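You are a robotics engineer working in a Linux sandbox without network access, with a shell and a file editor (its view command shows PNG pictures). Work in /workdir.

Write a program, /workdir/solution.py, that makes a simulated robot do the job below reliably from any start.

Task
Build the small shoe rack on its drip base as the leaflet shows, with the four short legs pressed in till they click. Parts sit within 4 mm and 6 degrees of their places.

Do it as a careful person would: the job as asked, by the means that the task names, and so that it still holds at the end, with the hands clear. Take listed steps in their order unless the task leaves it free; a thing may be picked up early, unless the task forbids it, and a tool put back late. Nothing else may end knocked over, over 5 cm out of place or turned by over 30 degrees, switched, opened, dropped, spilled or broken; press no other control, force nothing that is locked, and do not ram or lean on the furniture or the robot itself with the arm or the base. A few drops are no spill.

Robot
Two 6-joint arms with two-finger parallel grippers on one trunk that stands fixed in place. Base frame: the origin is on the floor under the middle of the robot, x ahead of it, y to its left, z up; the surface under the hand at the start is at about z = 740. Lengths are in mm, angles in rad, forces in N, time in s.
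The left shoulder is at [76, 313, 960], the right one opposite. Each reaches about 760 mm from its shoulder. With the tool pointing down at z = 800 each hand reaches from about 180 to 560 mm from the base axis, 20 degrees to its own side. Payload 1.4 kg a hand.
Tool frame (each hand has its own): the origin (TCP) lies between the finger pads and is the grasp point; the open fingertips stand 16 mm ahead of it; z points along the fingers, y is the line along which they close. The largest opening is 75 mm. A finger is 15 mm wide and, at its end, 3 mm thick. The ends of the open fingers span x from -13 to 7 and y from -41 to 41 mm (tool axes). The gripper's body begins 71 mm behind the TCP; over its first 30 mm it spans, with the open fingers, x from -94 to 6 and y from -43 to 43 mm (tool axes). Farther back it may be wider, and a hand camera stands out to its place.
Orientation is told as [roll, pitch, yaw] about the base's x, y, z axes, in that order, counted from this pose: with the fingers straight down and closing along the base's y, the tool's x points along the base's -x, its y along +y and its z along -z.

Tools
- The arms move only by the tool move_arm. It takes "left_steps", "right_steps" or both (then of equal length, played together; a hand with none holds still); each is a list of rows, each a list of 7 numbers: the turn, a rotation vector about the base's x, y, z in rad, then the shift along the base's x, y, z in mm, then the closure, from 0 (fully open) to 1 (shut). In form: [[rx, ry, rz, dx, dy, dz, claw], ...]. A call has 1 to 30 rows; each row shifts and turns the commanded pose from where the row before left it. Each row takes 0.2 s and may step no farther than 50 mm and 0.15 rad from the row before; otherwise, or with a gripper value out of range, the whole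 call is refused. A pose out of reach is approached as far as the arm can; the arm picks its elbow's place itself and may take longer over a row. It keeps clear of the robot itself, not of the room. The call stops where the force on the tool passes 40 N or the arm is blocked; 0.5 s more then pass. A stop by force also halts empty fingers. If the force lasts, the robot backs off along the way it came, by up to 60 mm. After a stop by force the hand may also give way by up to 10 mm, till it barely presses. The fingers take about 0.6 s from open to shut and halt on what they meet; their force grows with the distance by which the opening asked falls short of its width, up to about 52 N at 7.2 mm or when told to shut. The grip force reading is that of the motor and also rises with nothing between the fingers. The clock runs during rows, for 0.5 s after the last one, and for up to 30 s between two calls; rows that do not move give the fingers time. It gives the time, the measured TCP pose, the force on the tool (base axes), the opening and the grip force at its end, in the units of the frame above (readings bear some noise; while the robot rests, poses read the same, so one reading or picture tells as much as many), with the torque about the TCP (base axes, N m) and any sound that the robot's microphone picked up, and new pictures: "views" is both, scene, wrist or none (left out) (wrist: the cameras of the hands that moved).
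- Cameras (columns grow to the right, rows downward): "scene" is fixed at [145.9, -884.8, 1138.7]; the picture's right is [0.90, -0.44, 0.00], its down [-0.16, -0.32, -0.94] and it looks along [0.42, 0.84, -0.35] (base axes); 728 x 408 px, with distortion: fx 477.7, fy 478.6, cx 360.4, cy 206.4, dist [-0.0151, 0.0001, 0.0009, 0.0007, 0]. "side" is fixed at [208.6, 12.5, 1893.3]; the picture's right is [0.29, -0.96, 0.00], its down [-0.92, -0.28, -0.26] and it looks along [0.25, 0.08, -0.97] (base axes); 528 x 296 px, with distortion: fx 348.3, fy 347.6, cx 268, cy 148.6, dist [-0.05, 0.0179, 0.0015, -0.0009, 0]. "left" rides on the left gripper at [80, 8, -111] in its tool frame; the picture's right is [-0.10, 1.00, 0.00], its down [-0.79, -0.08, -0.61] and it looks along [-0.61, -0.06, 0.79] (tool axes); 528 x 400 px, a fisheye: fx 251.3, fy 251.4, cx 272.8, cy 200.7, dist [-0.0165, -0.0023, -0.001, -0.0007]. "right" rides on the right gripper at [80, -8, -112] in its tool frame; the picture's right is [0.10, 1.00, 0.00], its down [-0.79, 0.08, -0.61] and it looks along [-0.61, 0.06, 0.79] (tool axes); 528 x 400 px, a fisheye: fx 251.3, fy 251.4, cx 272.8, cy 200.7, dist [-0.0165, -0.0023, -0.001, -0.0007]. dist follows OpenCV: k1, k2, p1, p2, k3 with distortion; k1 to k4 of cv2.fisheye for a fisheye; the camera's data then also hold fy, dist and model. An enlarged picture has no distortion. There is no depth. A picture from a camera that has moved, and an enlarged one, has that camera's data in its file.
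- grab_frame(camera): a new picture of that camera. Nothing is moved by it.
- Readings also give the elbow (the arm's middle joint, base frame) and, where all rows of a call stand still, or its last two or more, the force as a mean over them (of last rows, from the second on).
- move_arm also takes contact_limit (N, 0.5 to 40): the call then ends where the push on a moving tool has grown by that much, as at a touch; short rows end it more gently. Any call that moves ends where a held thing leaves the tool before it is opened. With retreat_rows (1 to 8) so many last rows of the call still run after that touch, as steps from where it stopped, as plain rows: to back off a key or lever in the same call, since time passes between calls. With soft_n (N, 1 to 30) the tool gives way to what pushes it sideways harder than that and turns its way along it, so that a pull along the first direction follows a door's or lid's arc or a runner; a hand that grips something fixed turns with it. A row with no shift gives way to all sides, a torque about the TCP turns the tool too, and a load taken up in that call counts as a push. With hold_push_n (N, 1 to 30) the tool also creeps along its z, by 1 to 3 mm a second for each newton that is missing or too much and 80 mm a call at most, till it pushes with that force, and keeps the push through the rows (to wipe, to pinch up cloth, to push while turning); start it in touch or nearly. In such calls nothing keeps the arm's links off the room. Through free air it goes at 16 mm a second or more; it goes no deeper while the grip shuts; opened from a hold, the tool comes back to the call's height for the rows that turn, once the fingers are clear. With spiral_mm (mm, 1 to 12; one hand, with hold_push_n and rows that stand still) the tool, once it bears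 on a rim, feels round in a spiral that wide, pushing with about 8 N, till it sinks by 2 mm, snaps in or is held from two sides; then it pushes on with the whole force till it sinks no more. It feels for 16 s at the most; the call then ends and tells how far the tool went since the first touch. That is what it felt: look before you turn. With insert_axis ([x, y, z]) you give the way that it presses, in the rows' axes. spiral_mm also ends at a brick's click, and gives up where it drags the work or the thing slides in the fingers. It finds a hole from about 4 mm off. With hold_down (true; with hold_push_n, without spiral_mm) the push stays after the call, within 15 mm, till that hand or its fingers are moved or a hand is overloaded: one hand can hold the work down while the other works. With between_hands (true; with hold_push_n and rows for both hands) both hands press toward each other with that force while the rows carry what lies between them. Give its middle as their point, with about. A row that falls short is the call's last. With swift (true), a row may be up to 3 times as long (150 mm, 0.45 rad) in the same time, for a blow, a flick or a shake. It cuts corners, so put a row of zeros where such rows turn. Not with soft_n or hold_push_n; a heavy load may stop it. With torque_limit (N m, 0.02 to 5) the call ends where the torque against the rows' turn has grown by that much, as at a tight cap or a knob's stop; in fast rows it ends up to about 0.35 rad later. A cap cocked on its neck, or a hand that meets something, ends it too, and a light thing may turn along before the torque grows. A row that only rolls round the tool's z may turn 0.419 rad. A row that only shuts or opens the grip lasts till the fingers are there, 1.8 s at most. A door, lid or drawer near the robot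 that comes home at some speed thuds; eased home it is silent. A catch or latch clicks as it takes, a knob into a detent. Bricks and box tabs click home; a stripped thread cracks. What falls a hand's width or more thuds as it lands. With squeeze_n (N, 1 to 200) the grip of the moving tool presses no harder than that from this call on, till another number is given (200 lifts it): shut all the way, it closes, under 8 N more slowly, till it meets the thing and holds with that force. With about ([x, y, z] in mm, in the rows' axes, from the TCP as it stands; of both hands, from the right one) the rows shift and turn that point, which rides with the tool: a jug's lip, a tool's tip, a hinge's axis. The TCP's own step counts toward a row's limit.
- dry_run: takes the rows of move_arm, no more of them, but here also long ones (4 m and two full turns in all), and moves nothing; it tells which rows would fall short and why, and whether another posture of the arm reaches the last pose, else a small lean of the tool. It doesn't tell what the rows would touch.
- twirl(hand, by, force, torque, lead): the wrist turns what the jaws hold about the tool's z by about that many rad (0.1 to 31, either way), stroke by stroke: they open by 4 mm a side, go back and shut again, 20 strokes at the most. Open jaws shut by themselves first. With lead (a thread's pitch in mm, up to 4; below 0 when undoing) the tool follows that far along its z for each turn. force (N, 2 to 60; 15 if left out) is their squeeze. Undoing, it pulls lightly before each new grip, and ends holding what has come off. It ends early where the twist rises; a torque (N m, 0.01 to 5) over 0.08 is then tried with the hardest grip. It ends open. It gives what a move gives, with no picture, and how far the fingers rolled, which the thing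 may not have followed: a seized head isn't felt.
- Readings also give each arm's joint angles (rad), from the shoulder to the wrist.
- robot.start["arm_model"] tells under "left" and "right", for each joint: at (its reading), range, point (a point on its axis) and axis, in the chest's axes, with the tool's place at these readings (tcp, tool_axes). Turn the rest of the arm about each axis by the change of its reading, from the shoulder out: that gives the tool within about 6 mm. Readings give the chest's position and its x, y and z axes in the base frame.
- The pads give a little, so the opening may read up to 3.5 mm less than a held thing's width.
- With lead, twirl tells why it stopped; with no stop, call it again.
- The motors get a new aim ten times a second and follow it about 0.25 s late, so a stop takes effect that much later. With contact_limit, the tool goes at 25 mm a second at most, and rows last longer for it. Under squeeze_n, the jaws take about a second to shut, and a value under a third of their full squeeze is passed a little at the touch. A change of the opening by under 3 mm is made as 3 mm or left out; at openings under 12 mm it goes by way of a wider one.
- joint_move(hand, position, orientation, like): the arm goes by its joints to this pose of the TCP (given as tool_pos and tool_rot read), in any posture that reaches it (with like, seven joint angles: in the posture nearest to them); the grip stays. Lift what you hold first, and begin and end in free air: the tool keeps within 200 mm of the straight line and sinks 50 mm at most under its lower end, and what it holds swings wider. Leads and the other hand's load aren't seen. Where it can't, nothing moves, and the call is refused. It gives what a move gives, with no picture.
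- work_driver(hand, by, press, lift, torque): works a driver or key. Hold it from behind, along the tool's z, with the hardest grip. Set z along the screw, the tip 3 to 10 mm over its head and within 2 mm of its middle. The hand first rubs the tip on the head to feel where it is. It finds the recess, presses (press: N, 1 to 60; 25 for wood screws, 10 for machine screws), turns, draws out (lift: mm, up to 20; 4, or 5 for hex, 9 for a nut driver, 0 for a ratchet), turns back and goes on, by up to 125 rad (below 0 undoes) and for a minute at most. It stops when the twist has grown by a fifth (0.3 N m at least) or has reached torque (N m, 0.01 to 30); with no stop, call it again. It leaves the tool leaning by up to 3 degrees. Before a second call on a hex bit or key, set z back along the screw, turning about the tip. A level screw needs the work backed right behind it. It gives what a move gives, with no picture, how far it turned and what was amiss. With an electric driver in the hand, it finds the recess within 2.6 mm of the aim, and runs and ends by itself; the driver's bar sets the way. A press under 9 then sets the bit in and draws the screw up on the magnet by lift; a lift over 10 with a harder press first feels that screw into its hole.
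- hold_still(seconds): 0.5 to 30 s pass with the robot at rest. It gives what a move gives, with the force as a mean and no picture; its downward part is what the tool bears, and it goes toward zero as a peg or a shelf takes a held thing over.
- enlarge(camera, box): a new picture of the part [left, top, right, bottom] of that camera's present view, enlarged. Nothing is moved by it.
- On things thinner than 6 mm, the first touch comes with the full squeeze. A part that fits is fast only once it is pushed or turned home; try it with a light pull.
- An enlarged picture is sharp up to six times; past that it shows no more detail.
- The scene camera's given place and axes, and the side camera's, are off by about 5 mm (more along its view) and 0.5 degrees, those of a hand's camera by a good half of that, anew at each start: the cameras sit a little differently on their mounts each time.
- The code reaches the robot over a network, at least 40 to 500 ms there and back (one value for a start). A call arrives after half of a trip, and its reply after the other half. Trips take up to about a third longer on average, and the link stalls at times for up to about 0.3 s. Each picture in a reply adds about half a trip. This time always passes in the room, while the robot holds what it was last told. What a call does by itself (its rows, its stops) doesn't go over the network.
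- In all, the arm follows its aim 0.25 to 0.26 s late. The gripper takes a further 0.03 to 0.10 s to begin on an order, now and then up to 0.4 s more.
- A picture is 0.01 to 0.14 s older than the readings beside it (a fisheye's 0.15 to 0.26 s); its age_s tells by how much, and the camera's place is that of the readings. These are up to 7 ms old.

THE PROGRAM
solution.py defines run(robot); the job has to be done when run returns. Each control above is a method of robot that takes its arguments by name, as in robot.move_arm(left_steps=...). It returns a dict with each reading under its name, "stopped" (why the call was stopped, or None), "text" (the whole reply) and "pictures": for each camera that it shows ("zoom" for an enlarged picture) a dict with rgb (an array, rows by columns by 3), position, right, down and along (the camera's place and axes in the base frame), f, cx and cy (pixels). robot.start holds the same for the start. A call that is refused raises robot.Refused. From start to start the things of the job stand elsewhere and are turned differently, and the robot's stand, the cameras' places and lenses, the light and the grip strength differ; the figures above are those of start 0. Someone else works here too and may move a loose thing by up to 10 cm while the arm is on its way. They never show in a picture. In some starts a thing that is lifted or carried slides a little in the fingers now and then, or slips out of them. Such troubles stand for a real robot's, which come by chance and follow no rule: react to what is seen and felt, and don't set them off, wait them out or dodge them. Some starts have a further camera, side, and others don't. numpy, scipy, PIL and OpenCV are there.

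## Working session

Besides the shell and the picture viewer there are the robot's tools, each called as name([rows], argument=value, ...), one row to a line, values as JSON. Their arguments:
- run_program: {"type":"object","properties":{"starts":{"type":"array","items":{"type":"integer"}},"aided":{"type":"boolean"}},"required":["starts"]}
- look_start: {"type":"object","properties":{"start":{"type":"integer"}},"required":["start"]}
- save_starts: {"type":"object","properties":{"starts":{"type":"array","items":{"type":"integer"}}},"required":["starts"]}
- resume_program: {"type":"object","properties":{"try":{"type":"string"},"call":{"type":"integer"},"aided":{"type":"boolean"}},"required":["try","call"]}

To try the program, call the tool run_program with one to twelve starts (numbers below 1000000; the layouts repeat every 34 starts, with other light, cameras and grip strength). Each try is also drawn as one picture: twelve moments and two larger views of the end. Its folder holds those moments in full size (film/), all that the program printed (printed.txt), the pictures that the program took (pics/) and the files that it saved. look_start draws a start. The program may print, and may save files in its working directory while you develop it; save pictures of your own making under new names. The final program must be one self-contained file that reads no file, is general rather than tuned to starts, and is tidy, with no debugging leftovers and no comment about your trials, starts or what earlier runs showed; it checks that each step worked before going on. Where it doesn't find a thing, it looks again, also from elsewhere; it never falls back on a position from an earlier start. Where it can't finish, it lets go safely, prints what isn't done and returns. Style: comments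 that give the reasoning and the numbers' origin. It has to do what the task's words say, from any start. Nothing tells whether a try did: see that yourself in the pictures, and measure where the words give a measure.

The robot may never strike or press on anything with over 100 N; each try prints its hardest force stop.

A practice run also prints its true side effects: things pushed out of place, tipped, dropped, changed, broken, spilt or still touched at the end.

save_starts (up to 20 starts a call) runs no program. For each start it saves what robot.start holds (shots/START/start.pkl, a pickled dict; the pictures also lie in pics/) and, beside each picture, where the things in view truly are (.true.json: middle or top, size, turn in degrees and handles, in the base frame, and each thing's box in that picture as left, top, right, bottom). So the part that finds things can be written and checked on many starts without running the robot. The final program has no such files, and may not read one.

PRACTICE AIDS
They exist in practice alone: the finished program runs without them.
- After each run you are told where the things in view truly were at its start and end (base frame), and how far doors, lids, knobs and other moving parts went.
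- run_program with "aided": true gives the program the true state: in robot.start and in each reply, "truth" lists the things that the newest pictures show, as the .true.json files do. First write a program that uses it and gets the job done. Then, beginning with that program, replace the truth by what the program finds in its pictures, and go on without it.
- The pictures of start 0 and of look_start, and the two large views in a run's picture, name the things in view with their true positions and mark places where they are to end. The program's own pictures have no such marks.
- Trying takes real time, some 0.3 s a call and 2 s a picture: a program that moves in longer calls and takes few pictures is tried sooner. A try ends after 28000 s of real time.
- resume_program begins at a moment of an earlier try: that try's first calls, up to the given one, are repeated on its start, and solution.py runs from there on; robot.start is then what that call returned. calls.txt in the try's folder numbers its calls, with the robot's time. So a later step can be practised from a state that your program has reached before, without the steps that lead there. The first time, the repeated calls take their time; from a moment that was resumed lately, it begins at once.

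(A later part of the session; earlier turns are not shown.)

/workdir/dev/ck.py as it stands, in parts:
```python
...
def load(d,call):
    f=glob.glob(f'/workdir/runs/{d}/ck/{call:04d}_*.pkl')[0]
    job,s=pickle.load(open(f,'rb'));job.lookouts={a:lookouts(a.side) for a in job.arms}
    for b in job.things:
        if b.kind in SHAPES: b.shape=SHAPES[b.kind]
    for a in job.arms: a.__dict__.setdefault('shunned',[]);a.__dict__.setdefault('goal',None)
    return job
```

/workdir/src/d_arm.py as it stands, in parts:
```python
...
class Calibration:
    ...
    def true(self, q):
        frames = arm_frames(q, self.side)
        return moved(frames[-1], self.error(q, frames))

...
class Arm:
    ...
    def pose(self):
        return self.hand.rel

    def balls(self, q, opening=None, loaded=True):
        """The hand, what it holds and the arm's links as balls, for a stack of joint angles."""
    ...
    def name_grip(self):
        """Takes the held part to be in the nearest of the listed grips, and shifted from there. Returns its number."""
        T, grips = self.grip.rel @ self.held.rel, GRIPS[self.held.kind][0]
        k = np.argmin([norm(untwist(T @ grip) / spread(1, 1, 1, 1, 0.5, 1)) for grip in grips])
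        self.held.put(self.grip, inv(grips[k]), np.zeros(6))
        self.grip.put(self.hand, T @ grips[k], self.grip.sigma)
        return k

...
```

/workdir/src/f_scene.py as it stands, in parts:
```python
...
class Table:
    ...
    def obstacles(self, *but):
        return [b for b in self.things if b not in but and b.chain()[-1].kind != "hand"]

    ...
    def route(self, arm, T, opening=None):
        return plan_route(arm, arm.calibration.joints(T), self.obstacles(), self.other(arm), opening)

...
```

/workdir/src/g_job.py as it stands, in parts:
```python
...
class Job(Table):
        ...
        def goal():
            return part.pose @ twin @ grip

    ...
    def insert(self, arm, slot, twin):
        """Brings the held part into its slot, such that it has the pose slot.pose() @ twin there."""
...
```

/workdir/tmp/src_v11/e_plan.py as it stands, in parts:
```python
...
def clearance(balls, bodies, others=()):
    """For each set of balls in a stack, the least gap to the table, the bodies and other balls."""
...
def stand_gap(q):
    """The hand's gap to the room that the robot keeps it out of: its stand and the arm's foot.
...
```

```bash
cd /workdir && cat src/d_arm.py
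```

```text
# ------------------------------------------------------------------------------------------------
# Moving: the readings are off by some mm and degrees, and the joints are soft and have friction.
# ------------------------------------------------------------------------------------------------
class Trouble(Exception):
    """A step didn't go as it was meant to."""


class Missing(Trouble):
    """A thing doesn't show where it should."""

    def __init__(self, body, what="isn't where it was"):
        super().__init__(f"the {body.kind} {what}")
        self.body = body


class Dropped(Missing):
    """A part has slipped out of the fingers."""


class Reversed(Trouble):
    """A bar shows to be another way round than it seemed."""


class Stopped(Trouble):
    """The robot has ended a move by itself."""


class DeadEnd(Trouble):
    """Trying again won't help."""


class Calibration:
    """Learns from each look where the tool truly is for given joint readings (a Gaussian process).

    The error is the sum of offsets in the joints, in the room's axes and in the tool's axes, of a
    part that changes smoothly with the posture, and of a small one that holds only near here and now.
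    """
    JOINTS = np.array([0.7, 0.7, 0.7, 2, 2, 2]) * DEG
    ROOM, TOOL = spread(4, 4, 4, 2, 2, 2), spread(2, 2, 2, 1, 1, 1)
    SMOOTH, LOCAL = spread(1.5, 1.5, 1.5, 0.4, 0.4, 0.4), spread(0.8, 0.8, 0.8, 0.2, 0.2, 0.2)
    KEEP = 60  # looks

    def __init__(self, side):
        self.side, self.looks = side, []
        self.solve()

    def features(self, frames):
        R = frames[-1][..., :3, :3]
        tool = np.block([[R, 0 * R], [0 * R, R]])
        room = np.broadcast_to(np.diag(self.ROOM), tool.shape)
        return np.concatenate([jacobian(frames) * self.JOINTS, room, tool * self.TOOL], -1)

    def likeness(self, q, age):
        """Covariance of the smooth and the local part between these postures and the looks'."""
        apart, ages = cdist(q, self.q, "sqeuclidean"), np.arange(len(self.q))[::-1]
        return (np.exp(-apart / 1.0)[..., None] * self.SMOOTH**2
                + np.exp(-apart / 0.1 - abs(np.reshape(age, (-1, 1)) - ages) / 4)[..., None] * self.LOCAL**2)

    def covariance(self, q, age):
        blocks = np.einsum("abi,ij->aibj", self.likeness(q, age), np.eye(6)).reshape(6 * len(q), 6 * len(self.q))
        return blocks + self.features(arm_frames(q, self.side)).reshape(-1, 18) @ self.F.T

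    def solve(self):
        n = len(self.looks)
        self.q = np.array([look[0] for look in self.looks]).reshape(n, 6)
        self.F = self.features(arm_frames(self.q, self.side)).reshape(-1, 18)
        K = self.covariance(self.q, np.arange(n)[::-1])
        for k, look in enumerate(self.looks):
            K[6 * k:6 * k + 6, 6 * k:6 * k + 6] += look[2]
        self.inverse = np.linalg.inv(K)
        self.weights = self.inverse @ np.ravel([look[1] for look in self.looks])

    def add(self, q, true, covariance):
        """A look: the tool's true pose, and its covariance as a twist in the tool's axes. The first looks
        start from far off and have few things to go by, so they count for less."""
        axes, more = np.kron(np.eye(2), true[:3, :3]), 1 + 15 / (1 + len(self.looks)) ** 2
        noise = axes @ covariance @ axes.T + np.diag((more * spread(0.2, 0.2, 0.2, 0.06, 0.06, 0.06)) ** 2)
        self.looks = self.looks[1 - self.KEEP:] + [(q, way(forward(q, self.side), true), noise)]
        self.solve()

    def sway(self):
        """How the looks' errors would change if all things were shifted (x, y) or turned over the table."""
        A = np.zeros((len(self.q), 6, 3))
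        A[:, 0, 0] = A[:, 1, 1] = A[:, 5, 2] = 1
        A[:, :3, 2] = np.cross(EZ, forward(self.q, self.side)[:, :3, 3])
        return A.reshape(-1, 3)

    def follow_room(self, change):
        errors = (self.sway() @ change).reshape(-1, 6)
        self.looks = [(q, error + more, noise) for (q, error, noise), more in zip(self.looks, errors)]
        self.solve()

    def error(self, q, frames):
        near = (self.likeness(q.reshape(-1, 6), 0) * self.weights.reshape(-1, 6)).sum(1)
        return self.features(frames) @ (self.F.T @ self.weights) + near.reshape(q.shape)

    def true(self, q):
        frames = arm_frames(q, self.side)
        return moved(frames[-1], self.error(q, frames))

    def joints(self, T, rounds=4):
        """The readings at which the tool truly has these poses."""
        q = inverse(T, self.side)
        for _ in range(rounds):
            q = inverse(moved(T, -self.error(q, arm_frames(q, self.side))), self.side)
        return q

    def doubt(self, q):
        """Standard deviations of the tool's true pose, as a twist in its own axes."""
        frames = arm_frames(q, self.side)
        F, k = self.features(frames), self.covariance(q[None], 0)
        C = F @ F.T + np.diag(self.SMOOTH**2 + self.LOCAL**2) - k @ self.inverse @ k.T
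        axes = np.kron(np.eye(2), frames[-1][:3, :3])
        return np.sqrt(np.diag(axes.T @ C @ axes))


class Arm:
    """One arm with its hand and camera. Poses given to it and taken from it are true ones."""
    # From hysteresis loops and from presses on the table: the part of a command that friction swallows,
    # the gears' slack that the readings don't show (both rad), and the joints' stiffness (N mm per rad).
    FRICTION = np.array([4, 13, 8.5, 7, 7.5, 7]) / 1000
    SLACK = np.array([2.8, 0, 0, 0, 1.8, 1]) / 1000
    STIFFNESS = np.array([80, 80, 80, 40, 10, 10]) * 1000.0
    SAG = spread(4, 4, 10, 0.6, 0.6, 0.6)  # how far the tool may rest off its command in free air
    # Swings of the command, in units of FRICTION, that die away and leave each joint amid its play.
    SHAKE = np.outer([1.7, 1.7, -1.45, -1.45, 1.2, 1.2, -1, -1, 0.8, 0.8, -0.6, -0.6, 0], [1, 1, -1, 1, 1, 1])

    def __init__(self, robot, side):
        self.robot, self.side, self.calibration = robot, side, Calibration(side)
        self.hand = Body("hand")
        self.eye = Body("eye", None, self.hand, MOUNT[side], spread(1.6, 1.6, 3.5, 0.3, 0.3, 0.3))
        self.eye.wood = wood_tones(robot.start["pictures"][side])
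        self.grip = Body("grip", None, self.hand)  # how the held part has shifted between the pads
        self.held, self.opening, self.clicked, self.lag = None, 75.0, False, np.zeros(6)
        self.goal, self.shunned = None, []  # joint angles: where it was last sent, and where things went wrong
        self.view = View(robot.start["pictures"][side], self.eye)
        self.take_in(robot.start)
        locate([self.view], [self.hand], [self.eye])  # the fingers in the picture tell how the camera sits
        self.eye.put(self.hand, self.eye.rel, np.zeros(6))
        self.command, self.bias, self.play = forward(self.q, side), np.zeros(6), np.zeros(6)

    def take_in(self, reply):
        self.reply, self.q = reply, inverse(read_pose(reply, self.side), self.side) - self.lag
        self.width, self.has_looked = reply[self.side + "_grip_width"], False
        self.hand.shape = HandShape(self.width)
        self.reckon()

    def reckon(self):
        self.hand.put(None, self.calibration.true(self.q), 1.5 * self.calibration.doubt(self.q))

    @property
    def pose(self):
        return self.hand.rel

    def balls(self, q, opening=None, loaded=True):
        """The hand, what it holds and the arm's links as balls, for a stack of joint angles."""
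        tool = hand_balls(self.width if opening is None else opening)
        if loaded and self.held:
            part = self.held.shape.balls
            tool = np.r_[tool, np.c_[apply(self.grip.rel @ self.held.rel, part[:, :3]), part[:, 3]]]
        frames, true = arm_frames(q, self.side), self.calibration.true(q)
        return np.concatenate([placed(true, tool), placed(true @ np.linalg.solve(frames[-1], frames[3]), WRIST_BALLS),
                               placed(frames[2], FOREARM_BALLS), placed(frames[1], UPPER_ARM_BALLS)], 1)

    def grips(self, kind):
        """The grips on a part of this kind; for the held part, as it has shifted between the pads."""
        return GRIPS[kind][0] @ inv(self.grip.rel) if self.held else GRIPS[kind][0]

    def name_grip(self):
        """Takes the held part to be in the nearest of the listed grips, and shifted from there. Returns its number."""
        T, grips = self.grip.rel @ self.held.rel, GRIPS[self.held.kind][0]
        k = np.argmin([norm(untwist(T @ grip) / spread(1, 1, 1, 1, 0.5, 1)) for grip in grips])
        self.held.put(self.grip, inv(grips[k]), np.zeros(6))
        self.grip.put(self.hand, T @ grips[k], self.grip.sigma)
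        return k

    def dislike(self, q):
        """A cost for postures within about half a rad of those that went wrong, so that a new try differs."""
        return sum(3 * np.exp(-norm(q - bad) ** 2 / 0.3) for bad in self.shunned)

    def aims(self, angles):
        """The commands for these joint angles. The bias is a shift in the room's axes and a turn in the tool's."""
        return shift(*self.bias[:3]) @ forward(np.array(angles), self.side) @ pose(turn(self.bias[3:]))

    def learn(self, missing):
        """Adds to the bias what the joints are missing, but no more than 12 mm or 2 degrees at a time."""
        now, wanted = forward(np.array([self.q, self.q + missing]), self.side)
        more = np.r_[way(now, wanted)[:3], untwist(inv(now) @ wanted)[3:]]
        self.bias = self.bias + more / max(1, norm(more[:3]) / 12, norm(more[3:]) / (2 * DEG))

    def send(self, commands):
        """Plays these commanded poses, one a row; rows that would be too long are split."""
        rows = []
        for T in commands:
            step = way(self.command, T)
            n = int(max(norm(step[:3]) / 49, norm(step[3:]) / 0.145)) + 1
            rows += [[*(step[3:] / n).tolist(), *(step[:3] / n).tolist(), 1 - self.opening / 75.5]] * n
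            self.command = T
        for k in range(0, len(rows), 30):
            self.heed(self.robot.move_arm(**{self.side + "_steps": rows[k:k + 30]}))

    def heed(self, reply):
        """Takes in the reply to a move, and raises what went wrong in it."""
        self.take_in(reply)
        self.clicked |= "snap" in reply["text"]
        if reply["stopped"]:  # the robot goes on from where it has stopped
            self.command, self.bias, self.play = read_pose(reply, self.side), np.zeros(6), np.zeros(6)
        if self.held and self.width < WIDTH[self.held.kind] - 5:  # the pads give by 3.5 mm at the most
            part, self.held = self.held, None
            part.put(None, part.pose, np.zeros(6))
            raise Dropped(part, "slipped out of the fingers")
        if reply["stopped"]:
            raise Stopped(f"the {self.side} arm was stopped: {reply['stopped']}")

    def lead(self, q, force):
        """The command's lead over q that makes the tool push with this force."""
        return jacobian(arm_frames(q, self.side))[:3].T @ np.array(force, float) / self.STIFFNESS

    def follow(self, path, force=(0, 0, 0), learn=0.6, rest=1):
        """Goes through these joint angles. Each joint's command leads by its friction, in the way that
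        it moves; what is still missing at the end goes into the bias, by the share `learn`."""
        angles, before = [], self.q
        for q in path:
            self.play = np.clip(self.play + (q - before) / 0.0015, -1, 1)
            angles.append(q + self.play * (self.FRICTION + self.SLACK) + self.lead(q, force))
            before = q
        self.lag = self.play * self.SLACK
        self.send(self.aims(angles + angles[-1:] * rest))
        if learn and norm(way(forward(path[-1], self.side), forward(self.q, self.side))[:3]) > 25:
            self.relax()
            raise Trouble(f"the {self.side} arm fell short")
        self.learn(learn * abs(self.play) * (path[-1] - self.q))

    def line(self, T, step=8.0, **how):
        """Moves the tool straight to T, by `step` mm a row."""
        v = way(self.pose, T)
        n = int(max(norm(v[:3]), 200 * norm(v[3:])) / step) + 1
        self.follow(self.calibration.joints(stations(self.pose, T, n)), **how)

    def enter(self, T):
        """Moves straight to T between things, in two halves. Held back by one, it leaves the way it came.
        Friction alone may leave it 10 mm off, but not at a second go."""
        start = self.pose
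        for goal in stations(start, T, 2):
            for limit in (8, 10):
                self.line(goal, step=5)
                if norm(way(self.pose, goal)[:3]) < limit:
                    break
            else:
                self.relax()
                self.line(start, learn=0)
                raise Trouble(f"something is in the {self.side} hand's way")

    def shake(self, T, force=(0, 0, 0), learn=0.75, size=1.0):
        q = self.calibration.joints(T)
        self.play, self.lag = np.zeros(6), np.zeros(6)
        self.send(self.aims(q + self.lead(q, force) + size * self.SHAKE * (self.FRICTION + self.SLACK)))
        self.learn(learn * (q - self.q))

    def miss(self, T, points):
        """How far (level, upright) these points of the tool's axes are from where T would have them."""
        off = apply(T, points) - apply(self.pose, points)
        return norm(off[:, :2]).max(), abs(off[:, 2]).max()

    def settle(self, T, points=((0, 0, 0),), within=0.8, tries=3):
        """Comes to rest at T in free air."""
        for _ in range(tries):
            level, upright = self.miss(T, points)
            if level < within and upright < 3 * within:
                break
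            self.shake(T)

    def set_opening(self, opening):
        if opening != self.opening:
            self.opening = opening
            self.send([self.command] * 4)

    def set_empty_fingers(self, opening):
        before = self.opening
        self.set_opening(opening)
        if self.width > opening + 5:
            self.set_opening(max(before, self.width + 10))
            raise Trouble(f"something is between the {self.side} hand's fingers")

    def relax(self):
        """Takes away any push by commanding the place where the arm is, and forgets what a contact has added
        to the bias. Rows only add to the robot's command; joint_move sets it, whatever it has become."""
        self.bias, self.play = np.clip(self.bias, -self.SAG, self.SAG), np.zeros(6)
        T = self.aims(self.q)
        try:
            reply = self.robot.joint_move(hand=self.side, position=T[:3, 3].tolist(),
                                          orientation=Rotation.from_matrix(T[:3, :3] @ DOWN).as_euler("xyz").tolist(),
                                          like=list(self.reply[self.side + "_joint angles"]))
        except self.robot.Refused:
            self.send(stations(self.command, T, 3))
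        else:
            self.command = T
            self.heed(reply)
```

```bash
cd /workdir && grep -n "FACE" runs/04[3-5]_start*/printed.txt | awk '{$1="";print}' | head -150 | cut -c1-70 | paste - - - | column -t | head -70; grep -n "no free way\|cost inf\|Trying anew" runs/045_start20/printed.txt | head -12
```

```text
456:Trying anew: the bar slipped out of the fingers.
637:Trying anew: no free way for the left arm.
642:== bar cost inf right [ 0. 40. 27.] z[-0.    0.5  -0.87] 
643:Trying anew: no hand can bring a bar to its place.
648:== bar cost inf right [ 0. 40. 27.] z[-0.    0.5  -0.87] 
649:Trying anew: no hand can bring a bar to its place.
654:== bar cost inf right [ 0. 40. 27.] z[-0.    0.5  -0.87] 
655:Trying anew: no hand can bring a bar to its place.
660:== bar cost inf right [ 0. 40. 27.] z[-0.    0.5  -0.87] 
661:Trying anew: no hand can bring a bar to its place.
666:== bar cost inf right [ 0. 40. 27.] z[-0.    0.5  -0.87] 
667:Trying anew: no hand can bring a bar to its place.bash: column: command not found
```

```bash
cd /workdir && grep -h "FACE" runs/04[3-5]_start*/printed.txt | sed 's/.*FACE//' | cut -c1-40 | paste - - - - - | head -70; sed -n 560,660p runs/045_start20/printed.txt | cut -c1-200
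```

```text
 None [54. 68. 49. 50.]	 None [40. 17. 33. 33.]	 grip [94. 54. 35. 14.]	 base [117.  71.  82.  80.]	 base [37. 16.  9.  6.]
 grip [31. 11.  4.  5.]	 grip [33. 14.  7.  6.]	 grip [31. 13.  9.  8.]	 None [27. 15. 30. 30.]	 None [43. 18. 24. 25.]
 grip [209. 152.   8.  39.]	 base [111.  74.  69.  70.]	 None [99. 74. 43. 52.]	 None [86. 71. 54. 47.]	 None [71. 75. 68. 64.]
 None [103.  80.  36.  22.]	 None [114.  81.  87.  90.]	 grip [191. 114.  14.  35.]	 base [110.  74.  61.  63.]	 None [103.  60.  85.  82.]
 base [30. 24.  0.  0.]	 None [95. 83. 67. 74.]	 None [62. 78. 63. 63.]	 None [70. 96. 52. 42.]	 None [84. 67. 36. 24.]
 None [59. 29. 29. 29.]	 grip [184. 122.  48.  62.]	 base [95. 60. 52. 53.]	 None [50. 41. 32. 32.]	 grip [157.  94.   0.   0.]
 base [62. 36. 53. 53.]	 None [74. 53. 38. 33.]	 None [72. 92. 48. 57.]	 None [98. 76. 44. 34.]	 None [86. 74. 67. 66.]
 None [59. 40. 34. 34.]	 grip [235. 156.   0.   0.]	 base [117.  82.  87.  94.]	 None [59. 25. 32. 32.]	 grip [84. 60. 66. 56.]
 base [156. 105. 100.  99.]	 None [145.  95. 108. 104.]	 grip [69. 38. 32. 32.]	 None [79. 47. 44. 44.]	 None [77. 47. 39. 41.]
 None [60. 53. 49. 49.]	 None [83. 79. 72. 71.]	 None [78. 60. 57. 56.]	 None [75. 66. 54. 58.]	 None [40. 31. 23. 24.]
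 grip [208. 124.   0.   0.]	 base [131.  95.  78.  85.]	 None [29. 16. 34. 33.]	 None [37. 20. 43. 43.]	 None [124.  97.  76.  84.]
 grip [65. 36. 24. 24.]	 None [61. 30. 24. 26.]	 None [45. 11. 14. 14.]	 base [23. 12.  0.  0.]	 grip [103.  43.   0.   0.]
 grip [88. 26.  0.  5.]	 base [65. 33.  4. 16.]	 None [43. 32. 33. 34.]	 grip [45. 30. 26. 26.]	 None [57. 33. 38. 37.]
 None [64. 42. 40. 43.]	 grip [205. 134.  60.  83.]	 base [126.  97.  71.  71.]	 None [0. 0. 0. 0.]	 None [55. 42. 51. 50.]
 grip [35. 27. 23. 23.]	 None [51. 34. 40. 40.]	 None [56. 42. 40. 42.]	 grip [243. 179.  63. 107.]	 base [155. 101.  61.  78.]
 None [66. 74. 62. 63.]	 None [87. 93. 79. 79.]	 None [76. 65. 32. 27.]	 None [74. 90. 50. 42.]	 None [75. 64. 50. 47.]
 None [ 65. 104.  36.  35.]	 None [97. 73. 45. 53.]	 None [95. 83. 67. 72.]	 None [ 91. 102.  82.  84.]	 None [80. 93. 67. 66.]
 None [92. 77. 45. 39.]	 None [78. 66. 45. 53.]	 None [95. 76. 80. 85.]	 grip [213. 161.   0.  14.]	 base [100.  65.  67.  70.]
 None [60. 42. 31. 31.]	 grip [182. 134.  24.  46.]	 base [112.  73.  60.  61.]	 None [49. 21. 34. 32.]	 grip [36. 20. 16. 16.]
 base [86. 64. 86. 86.]	 base [94. 87. 93. 71.]	 grip [ 45.  49. 188. 107.]	 grip [243. 167.  98.  41.]	 grip [179. 108.  42.  17.]
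 base [121.  80.  53.  44.]	 None [48. 31. 29. 29.]	 grip [36. 17. 14. 14.]	 None [48. 27. 33. 33.]	 None [87. 67. 75. 80.]
 base [34. 27.  0.  0.]	 grip [209. 148.  68. 102.]	 base [84. 62. 26. 32.]		
      find bar fallen [ 465. -139.] -4 hit 332/584 worst 0.00
      find bar fallen [ 505. -164.] 178 hit 179/634 worst 0.00
      find bar fallen [ 504. -164.] 1 hit 221/607 worst 0.00
      find bar fallen [ 464. -139.] 5 hit 369/621 worst 0.00
      find bar fallen [ 464. -139.] -178 hit 303/619 worst 0.00
      find bar fallen [ 504. -164.] 0 hit 220/594 worst 0.00
      find bar fallen [ 505. -163.] -166 hit 208/610 worst 0.00
      find bar fallen [ 490. -155.] 147 hit 145/642 worst 0.00
      find bar fallen [ 490. -155.] -33 hit 150/660 worst 0.00
      find bar fallen [ 479. -149.] 147 hit 166/509 worst 0.00
      find bar fallen [ 477. -152.] -33 hit 160/508 worst 0.00
      find bar fallen [ 464. -139.] -179 hit 304/618 worst 0.00
      find bar fallen [ 465. -139.] 3 hit 370/623 worst 0.00
      find bar fallen [ 505. -163.] -166 hit 208/610 worst 0.00
      find bar fallen [ 504. -163.] -1 hit 218/595 worst 0.00
      find bar fallen [574.  36.] -85 hit -28/330 worst 0.08
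      find bar fallen [577.  37.] 95 hit -44/325 worst 0.08
      find bar fallen [577.  37.] -84 hit -30/264 worst 0.06
      find bar fallen [576.  38.] 97 hit -20/261 worst 0.06
   hunt bar at [464.6 -138.6 759.3] z[0.8 -0.5 0.2] y[0.5 0.9 0.1] hit 370/622 agreed 1 lead 43 cpu 111
    [190] open r 0 -> 0.0 [0.0 0.0 0.0 0.0 0.0 0.0]
    [191] open r 0 -> 0.0 [0.0 0.0 0.0 0.0 0.0 0.0]
    [191] go r [442.3 -139.5 974.6] err [0.1 0.7 0.9 0.1 -0.3 0.2] q [ 0.6   0.47  1.32  1.28 -0.27  1.6 ] t 509.3
      find hand fit [ 442. -139.] -51 hit 389/548 worst 0.00
  [193] scout26 r [-0.2 0.2 0.3 0.0 0.1 -0.0] known ['base', 'bar', 'rest', 'bar', 'leaflet', 'holder'] cpu 112
      find bar fallen [ 464. -139.] 6 hit 398/726 worst 0.00
      find bar fallen [ 464. -139.] -179 hit 327/726 worst 0.00
      find bar fallen [ 503. -163.] 18 hit 220/733 worst 0.00
      find bar fallen [ 505. -164.] -172 hit 195/732 worst 0.00
      find bar fallen [ 465. -139.] 174 hit 348/726 worst 0.00
      find bar fallen [ 464. -139.] 4 hit 387/730 worst 0.00
      find bar fallen [ 505. -164.] 180 hit 164/728 worst 0.00
      find bar fallen [ 504. -164.] -2 hit 236/709 worst 0.00
   hunt bar at [464.2 -138.6 760.2] z[0.8 -0.5 0.2] y[0.5 0.9 0.1] hit 398/726 agreed 1 lead 50 cpu 118
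    [193] open r 0 -> 0.0 [0.0 0.0 0.0 0.0 0.0 0.0]
    [194] open r 0 -> 0.0 [0.0 0.0 0.0 0.0 0.0 0.0]
    [194] go r [406.8 -199.0 950.6] err [-0.2 -0.7 1.6 -0.1 -0.1 0.2] q [ 0.48  0.45  1.43  1.34 -0.2   1.26] t 518.7
      find hand fit [ 407. -199.] -75 hit 386/541 worst 0.00
  [196] scout27 r [0.9 0.8 0.2 0.2 -0.3 -0.1] known ['base', 'bar', 'rest', 'bar', 'leaflet', 'holder'] cpu 118
      find bar fallen [ 464. -138.] 10 hit 406/763 worst 0.05
      find bar fallen [ 464. -138.] -173 hit 363/766 worst 0.05
      find bar fallen [ 503. -162.] 47 hit 214/761 worst 0.05
      find bar fallen [ 503. -162.] -130 hit 170/785 worst 0.05
      find bar fallen [ 464. -138.] -172 hit 367/769 worst 0.05
      find bar fallen [ 464. -138.] 11 hit 405/761 worst 0.05
      find bar fallen [ 503. -162.] -83 hit 172/778 worst 0.05
      find bar fallen [ 503. -162.] 63 hit 191/708 worst 0.05
   hunt bar at [463.9 -138.4 760.9] z[0.8 -0.5 0.1] y[0.5 0.9 0.1] hit 405/761 agreed 1 lead 41 cpu 124
    [196] open r 0 -> 0.0 [0.0 0.0 0.0 0.0 0.0 0.0]
    [197] open r 0 -> 0.0 [0.0 0.0 0.0 0.0 0.0 0.0]
    [197] go r [364.5 -262.3 954.0] err [0.6 0.2 0.4 0.0 -0.2 0.0] q [ 0.28  0.14  1.78  1.21 -0.05  1.44] t 528.5
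      find hand fit [ 364. -263.] -77 hit 397/542 worst 0.00
  [199] scout28 r [-1.2 -0.9 -0.2 0.1 -0.1 0.0] known ['base', 'bar', 'rest', 'bar', 'leaflet', 'holder'] cpu 125
      find bar fallen [ 464. -138.] 8 hit 385/739 worst 0.10
      find bar fallen [ 464. -138.] -173 hit 349/732 worst 0.10
      find bar fallen [ 503. -162.] 48 hit 211/751 worst 0.10
      find bar fallen [ 503. -162.] -104 hit 129/734 worst 0.10
      find bar fallen [ 482. -149.] 149 hit 110/608 worst 0.02
      find bar fallen [ 482. -149.] -30 hit 116/608 worst 0.01
      find bar fallen [ 483. -151.] 150 hit 117/758 worst 0.03
      find bar fallen [ 483. -151.] -30 hit 136/790 worst 0.02
   hunt bar at [463.8 -138.3 760.5] z[0.8 -0.5 0.1] y[0.5 0.9 0.1] hit 385/739 agreed 2 lead 32 cpu 131
CHECKPOINT call 199 t 528.5 pics 51 cpu 131
== bar cost 21.6 right [ -9. -47.  23.] z[ 0.94  0.34 -0.  ] HANDOVER [420.   0. 900.] z[ 0.13  0.22 -0.97] [ 0. 20. 27.] z[ 0.    0.64 -0.77]
    [200] open r 36 -> 36.0 [-0.5 -0.1 0.8 0.1 -0.1 -0.1]
    [201] open r 36 -> 36.0 [0.0 0.0 0.0 0.0 0.0 0.0]
    [201] go r [450.1 -197.5 806.2] err [-0.0 -0.9 0.7 -0.1 0.2 0.0] q [0.24 0.46 2.02 0.24 0.21 0.68] t 543.3
      find hand fit [ 450. -198.] -118 hit 339/515 worst 0.00
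      FACE base [30. 24.  0.  0.]
  [203] look29 x2 r[0.0 -0.0 1.5 0.2 0.1 -0.1] base:0.81[0.2 -0.4 0.0 0.0 0.0 -0.0] bar:0.48[0.5 0.2 0.2 0.1 -0.4 0.2] 2.1s
    [204] line r [451.7 -196.1 797.9] err [-0.6 0.2 -1.1 -0.1 0.1 -0.4] F [ 0. -0.  1.] 
    [205] line r [454.3 -193.4 781.9] err [-0.6 -0.3 -0.7 -0.1 0.1 -0.1] F [-1. -1. -0.] 
    [206] line r [457.5 -190.9 766.9] err [0.5 0.3 0.6 0.3 0.0 -0.2] F [-2. -0. -0.] 
    [207] open r 0 -> 23.1 [0.0 0.1 0.0 0.1 0.1 0.1]
    [208] line r [458.0 -190.5 803.5] err [-1.7 -0.1 -2.9 -0.0 0.5 -0.2] F [-0.  1. -2.] 
    [209] go r [420.0 0.0 900.0] err [1.4 -1.1 -0.6 -0.9 0.2 0.1] q [ 0.57  0.64  1.34  0.93  0.09 -1.44] t 559.5
    [210] open l 36 -> 36.0 [-0.0 -0.0 -0.3 -0.0 0.2 -0.1]
Trying anew: no free way for the left arm.
CHECKPOINT call 210 t 561.4 pics 53 cpu 141
    [211] relax l [0.3 -0.5 -0.5 0.0 0.0 -0.0] bias [0.2 -0.8 -0.6 0.1 0.0 -0.1] F [0. 1. 1.]
    [212] relax r [0.9 -0.5 1.3 0.0 -0.0 0.1] bias [1.2 1.2 2.1 -0.1 -0.1 -0.2] F [-2. -1. -1.]
CHECKPOINT call 212 t 568.0 pics 53 cpu 141
== bar cost inf right [ 0. 40. 27.] z[-0.    0.5  -0.87] 
Trying anew: no hand can bring a bar to its place.
CHECKPOINT call 212 t 568.0 pics 53 cpu 141
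    [213] relax l [-0.0 -0.1 -0.0 0.0 0.0 -0.0] bias [0.2 -0.8 -0.6 0.1 0.0 -0.1] F [-0.  1.  1.]
    [214] relax r [0.6 0.3 1.5 0.0 -0.0 0.0] bias [1.2 1.2 2.1 -0.1 -0.1 -0.2] F [-3. -2. -2.]
CHECKPOINT call 214 t 570.0 pics 53 cpu 141
== bar cost inf right [ 0. 40. 27.] z[-0.    0.5  -0.87] 
Trying anew: no hand can bring a bar to its place.
CHECKPOINT call 214 t 570.0 pics 53 cpu 141
    [215] relax l [-0.0 -0.2 -0.1 -0.1 -0.0 -0.1] bias [0.2 -0.8 -0.6 0.1 0.0 -0.1] F [0. 0. 1.]
    [216] relax r [0.5 -0.3 2.2 0.0 0.0 -0.1] bias [1.2 1.2 2.1 -0.1 -0.1 -0.2] F [-3. -1. -1.]
CHECKPOINT call 216 t 572.1 pics 53 cpu 141
== bar cost inf right [ 0. 40. 27.] z[-0.    0.5  -0.87] 
Trying anew: no hand can bring a bar to its place.
CHECKPOINT call 216 t 572.1 pics 53 cpu 142
    [217] relax l [-0.0 -0.0 -0.1 -0.0 -0.0 0.0] bias [0.2 -0.8 -0.6 0.1 0.0 -0.1] F [0. 0. 1.]
    [218] relax r [0.0 0.1 2.2 0.0 0.0 -0.0] bias [1.2 1.2 2.1 -0.1 -0.1 -0.2] F [-2. -1. -1.]
CHECKPOINT call 218 t 574.1 pics 53 cpu 142
== bar cost inf right [ 0. 40. 27.] z[-0.    0.5  -0.87] 
```

```bash
cd /workdir && grep -n "facing" src/*.py dev/*.py; cat dev/ck.py; ls runs/045_start20/ck | tail -30 | tr '\n' ' '; sed -n 1,60p src/b_shapes.py | head -5; grep -n "class Body" -A32 src/*.py
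```

```text
src/b_shapes.py:204:    """The leaflet's A3 card, facing -x. The origin is the middle of its dark picture, 2 w wide and 2 h high."""
src/c_vision.py:16:        self.kind, self.shape, self.facing = kind, shape, 0.0  # how sure it is which way a bar faces
src/f_scene.py:146:            if bar.kind == "bar" and bar.facing < np.inf and self.face_bar(bar, views):
src/f_scene.py:267:                family[0].facing = 0
src/f_scene.py:277:        start, home, sigma, worth = bar.rel, bar.home, bar.sigma, np.array([bar.facing, 0.0, 0.0, 0.0])
src/f_scene.py:285:        bar.sigma, bar.facing = sigma, min(np.diff(np.sort(worth))[-1], 25)
src/f_scene.py:469:                part.facing = 5
src/g_job.py:270:        part.facing = np.inf
dev/hooks.py:94:    job.__dict__.setdefault('doubted',[]);[setattr(s.part,'facing',np.inf) for st in job.steps for s in st if s.part];job.__dict__.setdefault('base_stays',any(s.part for s in job.steps[0]))
dev/t43.py:6:    job.face_bar(bar,V);print(tally(V,[bar]),bar.facing,yaw_of(bar.pose)/DEG)
from hooks import *
import __main__,hooks
def load(d,call):
    f=glob.glob(f'/workdir/runs/{d}/ck/{call:04d}_*.pkl')[0]
    job,s=pickle.load(open(f,'rb'));job.lookouts={a:lookouts(a.side) for a in job.arms}
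    for b in job.things:
        if b.kind in SHAPES: b.shape=SHAPES[b.kind]
    for a in job.arms: a.__dict__.setdefault('shunned',[]);a.__dict__.setdefault('goal',None)
    return job
0023_73.4.pkl 0051_141.6.pkl 0081_216.0.pkl 0108_278.6.pkl 0138_351.1.pkl 0167_417.2.pkl 0178_451.4.pkl 0199_528.5.pkl 0210_561.4.pkl 0212_568.0.pkl 0214_570.0.pkl 0216_572.1.pkl 0218_574.1.pkl 0220_576.2.pkl 0222_578.2.pkl 0224_580.3.pkl 0226_582.3.pkl 0228_584.4.pkl 0230_586.4.pkl 0232_588.5.pkl 0234_590.5.pkl 0236_592.5.pkl 0238_594.5.pkl 0240_596.6.pkl 0242_598.6.pkl 0244_600.6.pkl 0246_602.7.pkl 
# ------------------------------------------------------------------------------------------------
# Shapes. Overall sizes are the parts' stated ones; the details were measured in enlarged pictures.
# ------------------------------------------------------------------------------------------------
SOCKET_X, SOCKET_Y = 155.0, 70.0   # sockets of the base, from its middle; bars and handles span 2 x 70
src/c_vision.py:9:class Body:
src/c_vision.py-10-    """A thing with a pose in its parent's axes (in the robot's, with no parent).
src/c_vision.py-11-
src/c_vision.py-12-    Fits move `rel`, held toward `home` by the standard deviations in `sigma`.
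src/c_vision.py-13-    """
src/c_vision.py-14-
src/c_vision.py-15-    def __init__(self, kind, shape=None, parent=None, rel=None, sigma=None):
src/c_vision.py-16-        self.kind, self.shape, self.facing = kind, shape, 0.0  # how sure it is which way a bar faces
src/c_vision.py-17-        self.put(parent, np.eye(4) if rel is None else rel, np.zeros(6) if sigma is None else sigma)
src/c_vision.py-18-
src/c_vision.py-19-    def put(self, parent, rel, sigma):
src/c_vision.py-20-        self.parent, self.rel, self.home, self.sigma = parent, rel.copy(), rel.copy(), sigma
src/c_vision.py-21-
src/c_vision.py-22-    @property
src/c_vision.py-23-    def pose(self):
src/c_vision.py-24-        return self.rel if self.parent is None else self.parent.pose @ self.rel
src/c_vision.py-25-
src/c_vision.py-26-    def chain(self):
src/c_vision.py-27-        return [self] + ([] if self.parent is None else self.parent.chain())
src/c_vision.py-28-
src/c_vision.py-29-    def corners(self):
src/c_vision.py-30-        return apply(self.pose, list(itertools.product(*zip(self.shape.low, self.shape.high))))
src/c_vision.py-31-
src/c_vision.py-32-
src/c_vision.py-33-def hidden(eye, points, bodies):
src/c_vision.py-34-    result = np.zeros(len(points), bool)
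src/c_vision.py-35-    for body in bodies:
src/c_vision.py-36-        back = inv(body.pose)
src/c_vision.py-37-        result[~result] = body.shape.hides(apply(back, eye), apply(back, points[~result]))
src/c_vision.py-38-    return result
src/c_vision.py-39-
src/c_vision.py-40-
src/c_vision.py-41-def ramp(x, zero, one):
```

```bash
cd /workdir && cp -r src tmp/src_v12 && export OMP_NUM_THREADS=1 OPENBLAS_NUM_THREADS=1 && cat > tmp/t70.py <<'E'
import sys;sys.path.insert(0,'/workdir/dev')
from ck import *
import hooks
G=hooks.__dict__
job=load('045_start20',210)
L,R=job.arms
print('held',R.held,R.name_grip(),R.q.round(2),L.q.round(2),'goal',L.goal)
print('left gap at goal',clearance(L.balls(L.goal[None]),job.obstacles(),R.balls(R.q[None])[0]), 'w/o other',clearance(L.balls(L.goal[None]),job.obstacles()), stand_gap(L.goal[None]))
print('left at start',clearance(L.balls(L.q[None]),job.obstacles(),R.balls(R.q[None])[0]))
T=L.calibration.true(L.goal);print(T.round(2))
import time
t=time.time();print(job.route(L,T),time.time()-t)
qs=np.linspace(L.q,L.goal,12)
print(clearance(L.balls(qs),job.obstacles(),R.balls(R.q[None])[0]).round(0))
print(clearance(L.balls(qs),job.obstacles()).round(0))
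for b in job.things: print(b.kind,b.pose[:3,3].round(0),b.parent.kind if b.parent else None)
E
python3 tmp/t70.py
```

```text
held <dbg.Body object at 0x7fcdd14a0450> 188 [ 0.57  0.64  1.34  0.93  0.09 -1.44] [ 0.45 -0.09  1.62  1.1  -0.13 -0.25] goal [-1.13  1.05  1.75 -1.04  1.31 -1.8 ]
left gap at goal [16.59] w/o other [29.12] [56.68]
left at start [30.]
[[ -0.1    0.13   0.99 420.52]
 [  0.89  -0.44   0.15 -45.12]
 [  0.45   0.89  -0.07 866.76]
 [  0.     0.     0.     1.  ]]
None 5.323896884918213
[ 30.  30.  30.  30.  30.  30.  30. -14. -42. -44. -14.  17.]
[30. 30. 30. 30. 30. 30. 30. 30. 30. 30. 30. 29.]
base [ 592. -112.  740.] None
bar [ 606. -267.  788.] base
bar [363.  10. 740.] None
rest [ 528. -457.  740.] None
rod [ 505. -549.  763.] rest
rod [ 514. -512.  763.] rest
rod [ 524. -476.  763.] rest
rod [ 533. -439.  763.] rest
rod [ 542. -402.  763.] rest
rod [ 551. -365.  763.] rest
bar [ 383. -221.  740.] None
leaflet [788.  88. 740.] None
card [788.  88. 786.] leaflet
holder [568. 278. 740.] None
leg [ 675. -261.  748.] base
leg [ 535. -273.  748.] base
leg [508.  36. 748.] base
leg [648.  48. 748.] base
post [680. 255. 746.] holder
post [659. 297. 746.] holder
post [639. 339. 746.] holder
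post [618. 381. 746.] holder
handle [537. 263. 746.] holder
handle [595. 292. 746.] holder
bar [469.  -8. 878.] grip
```

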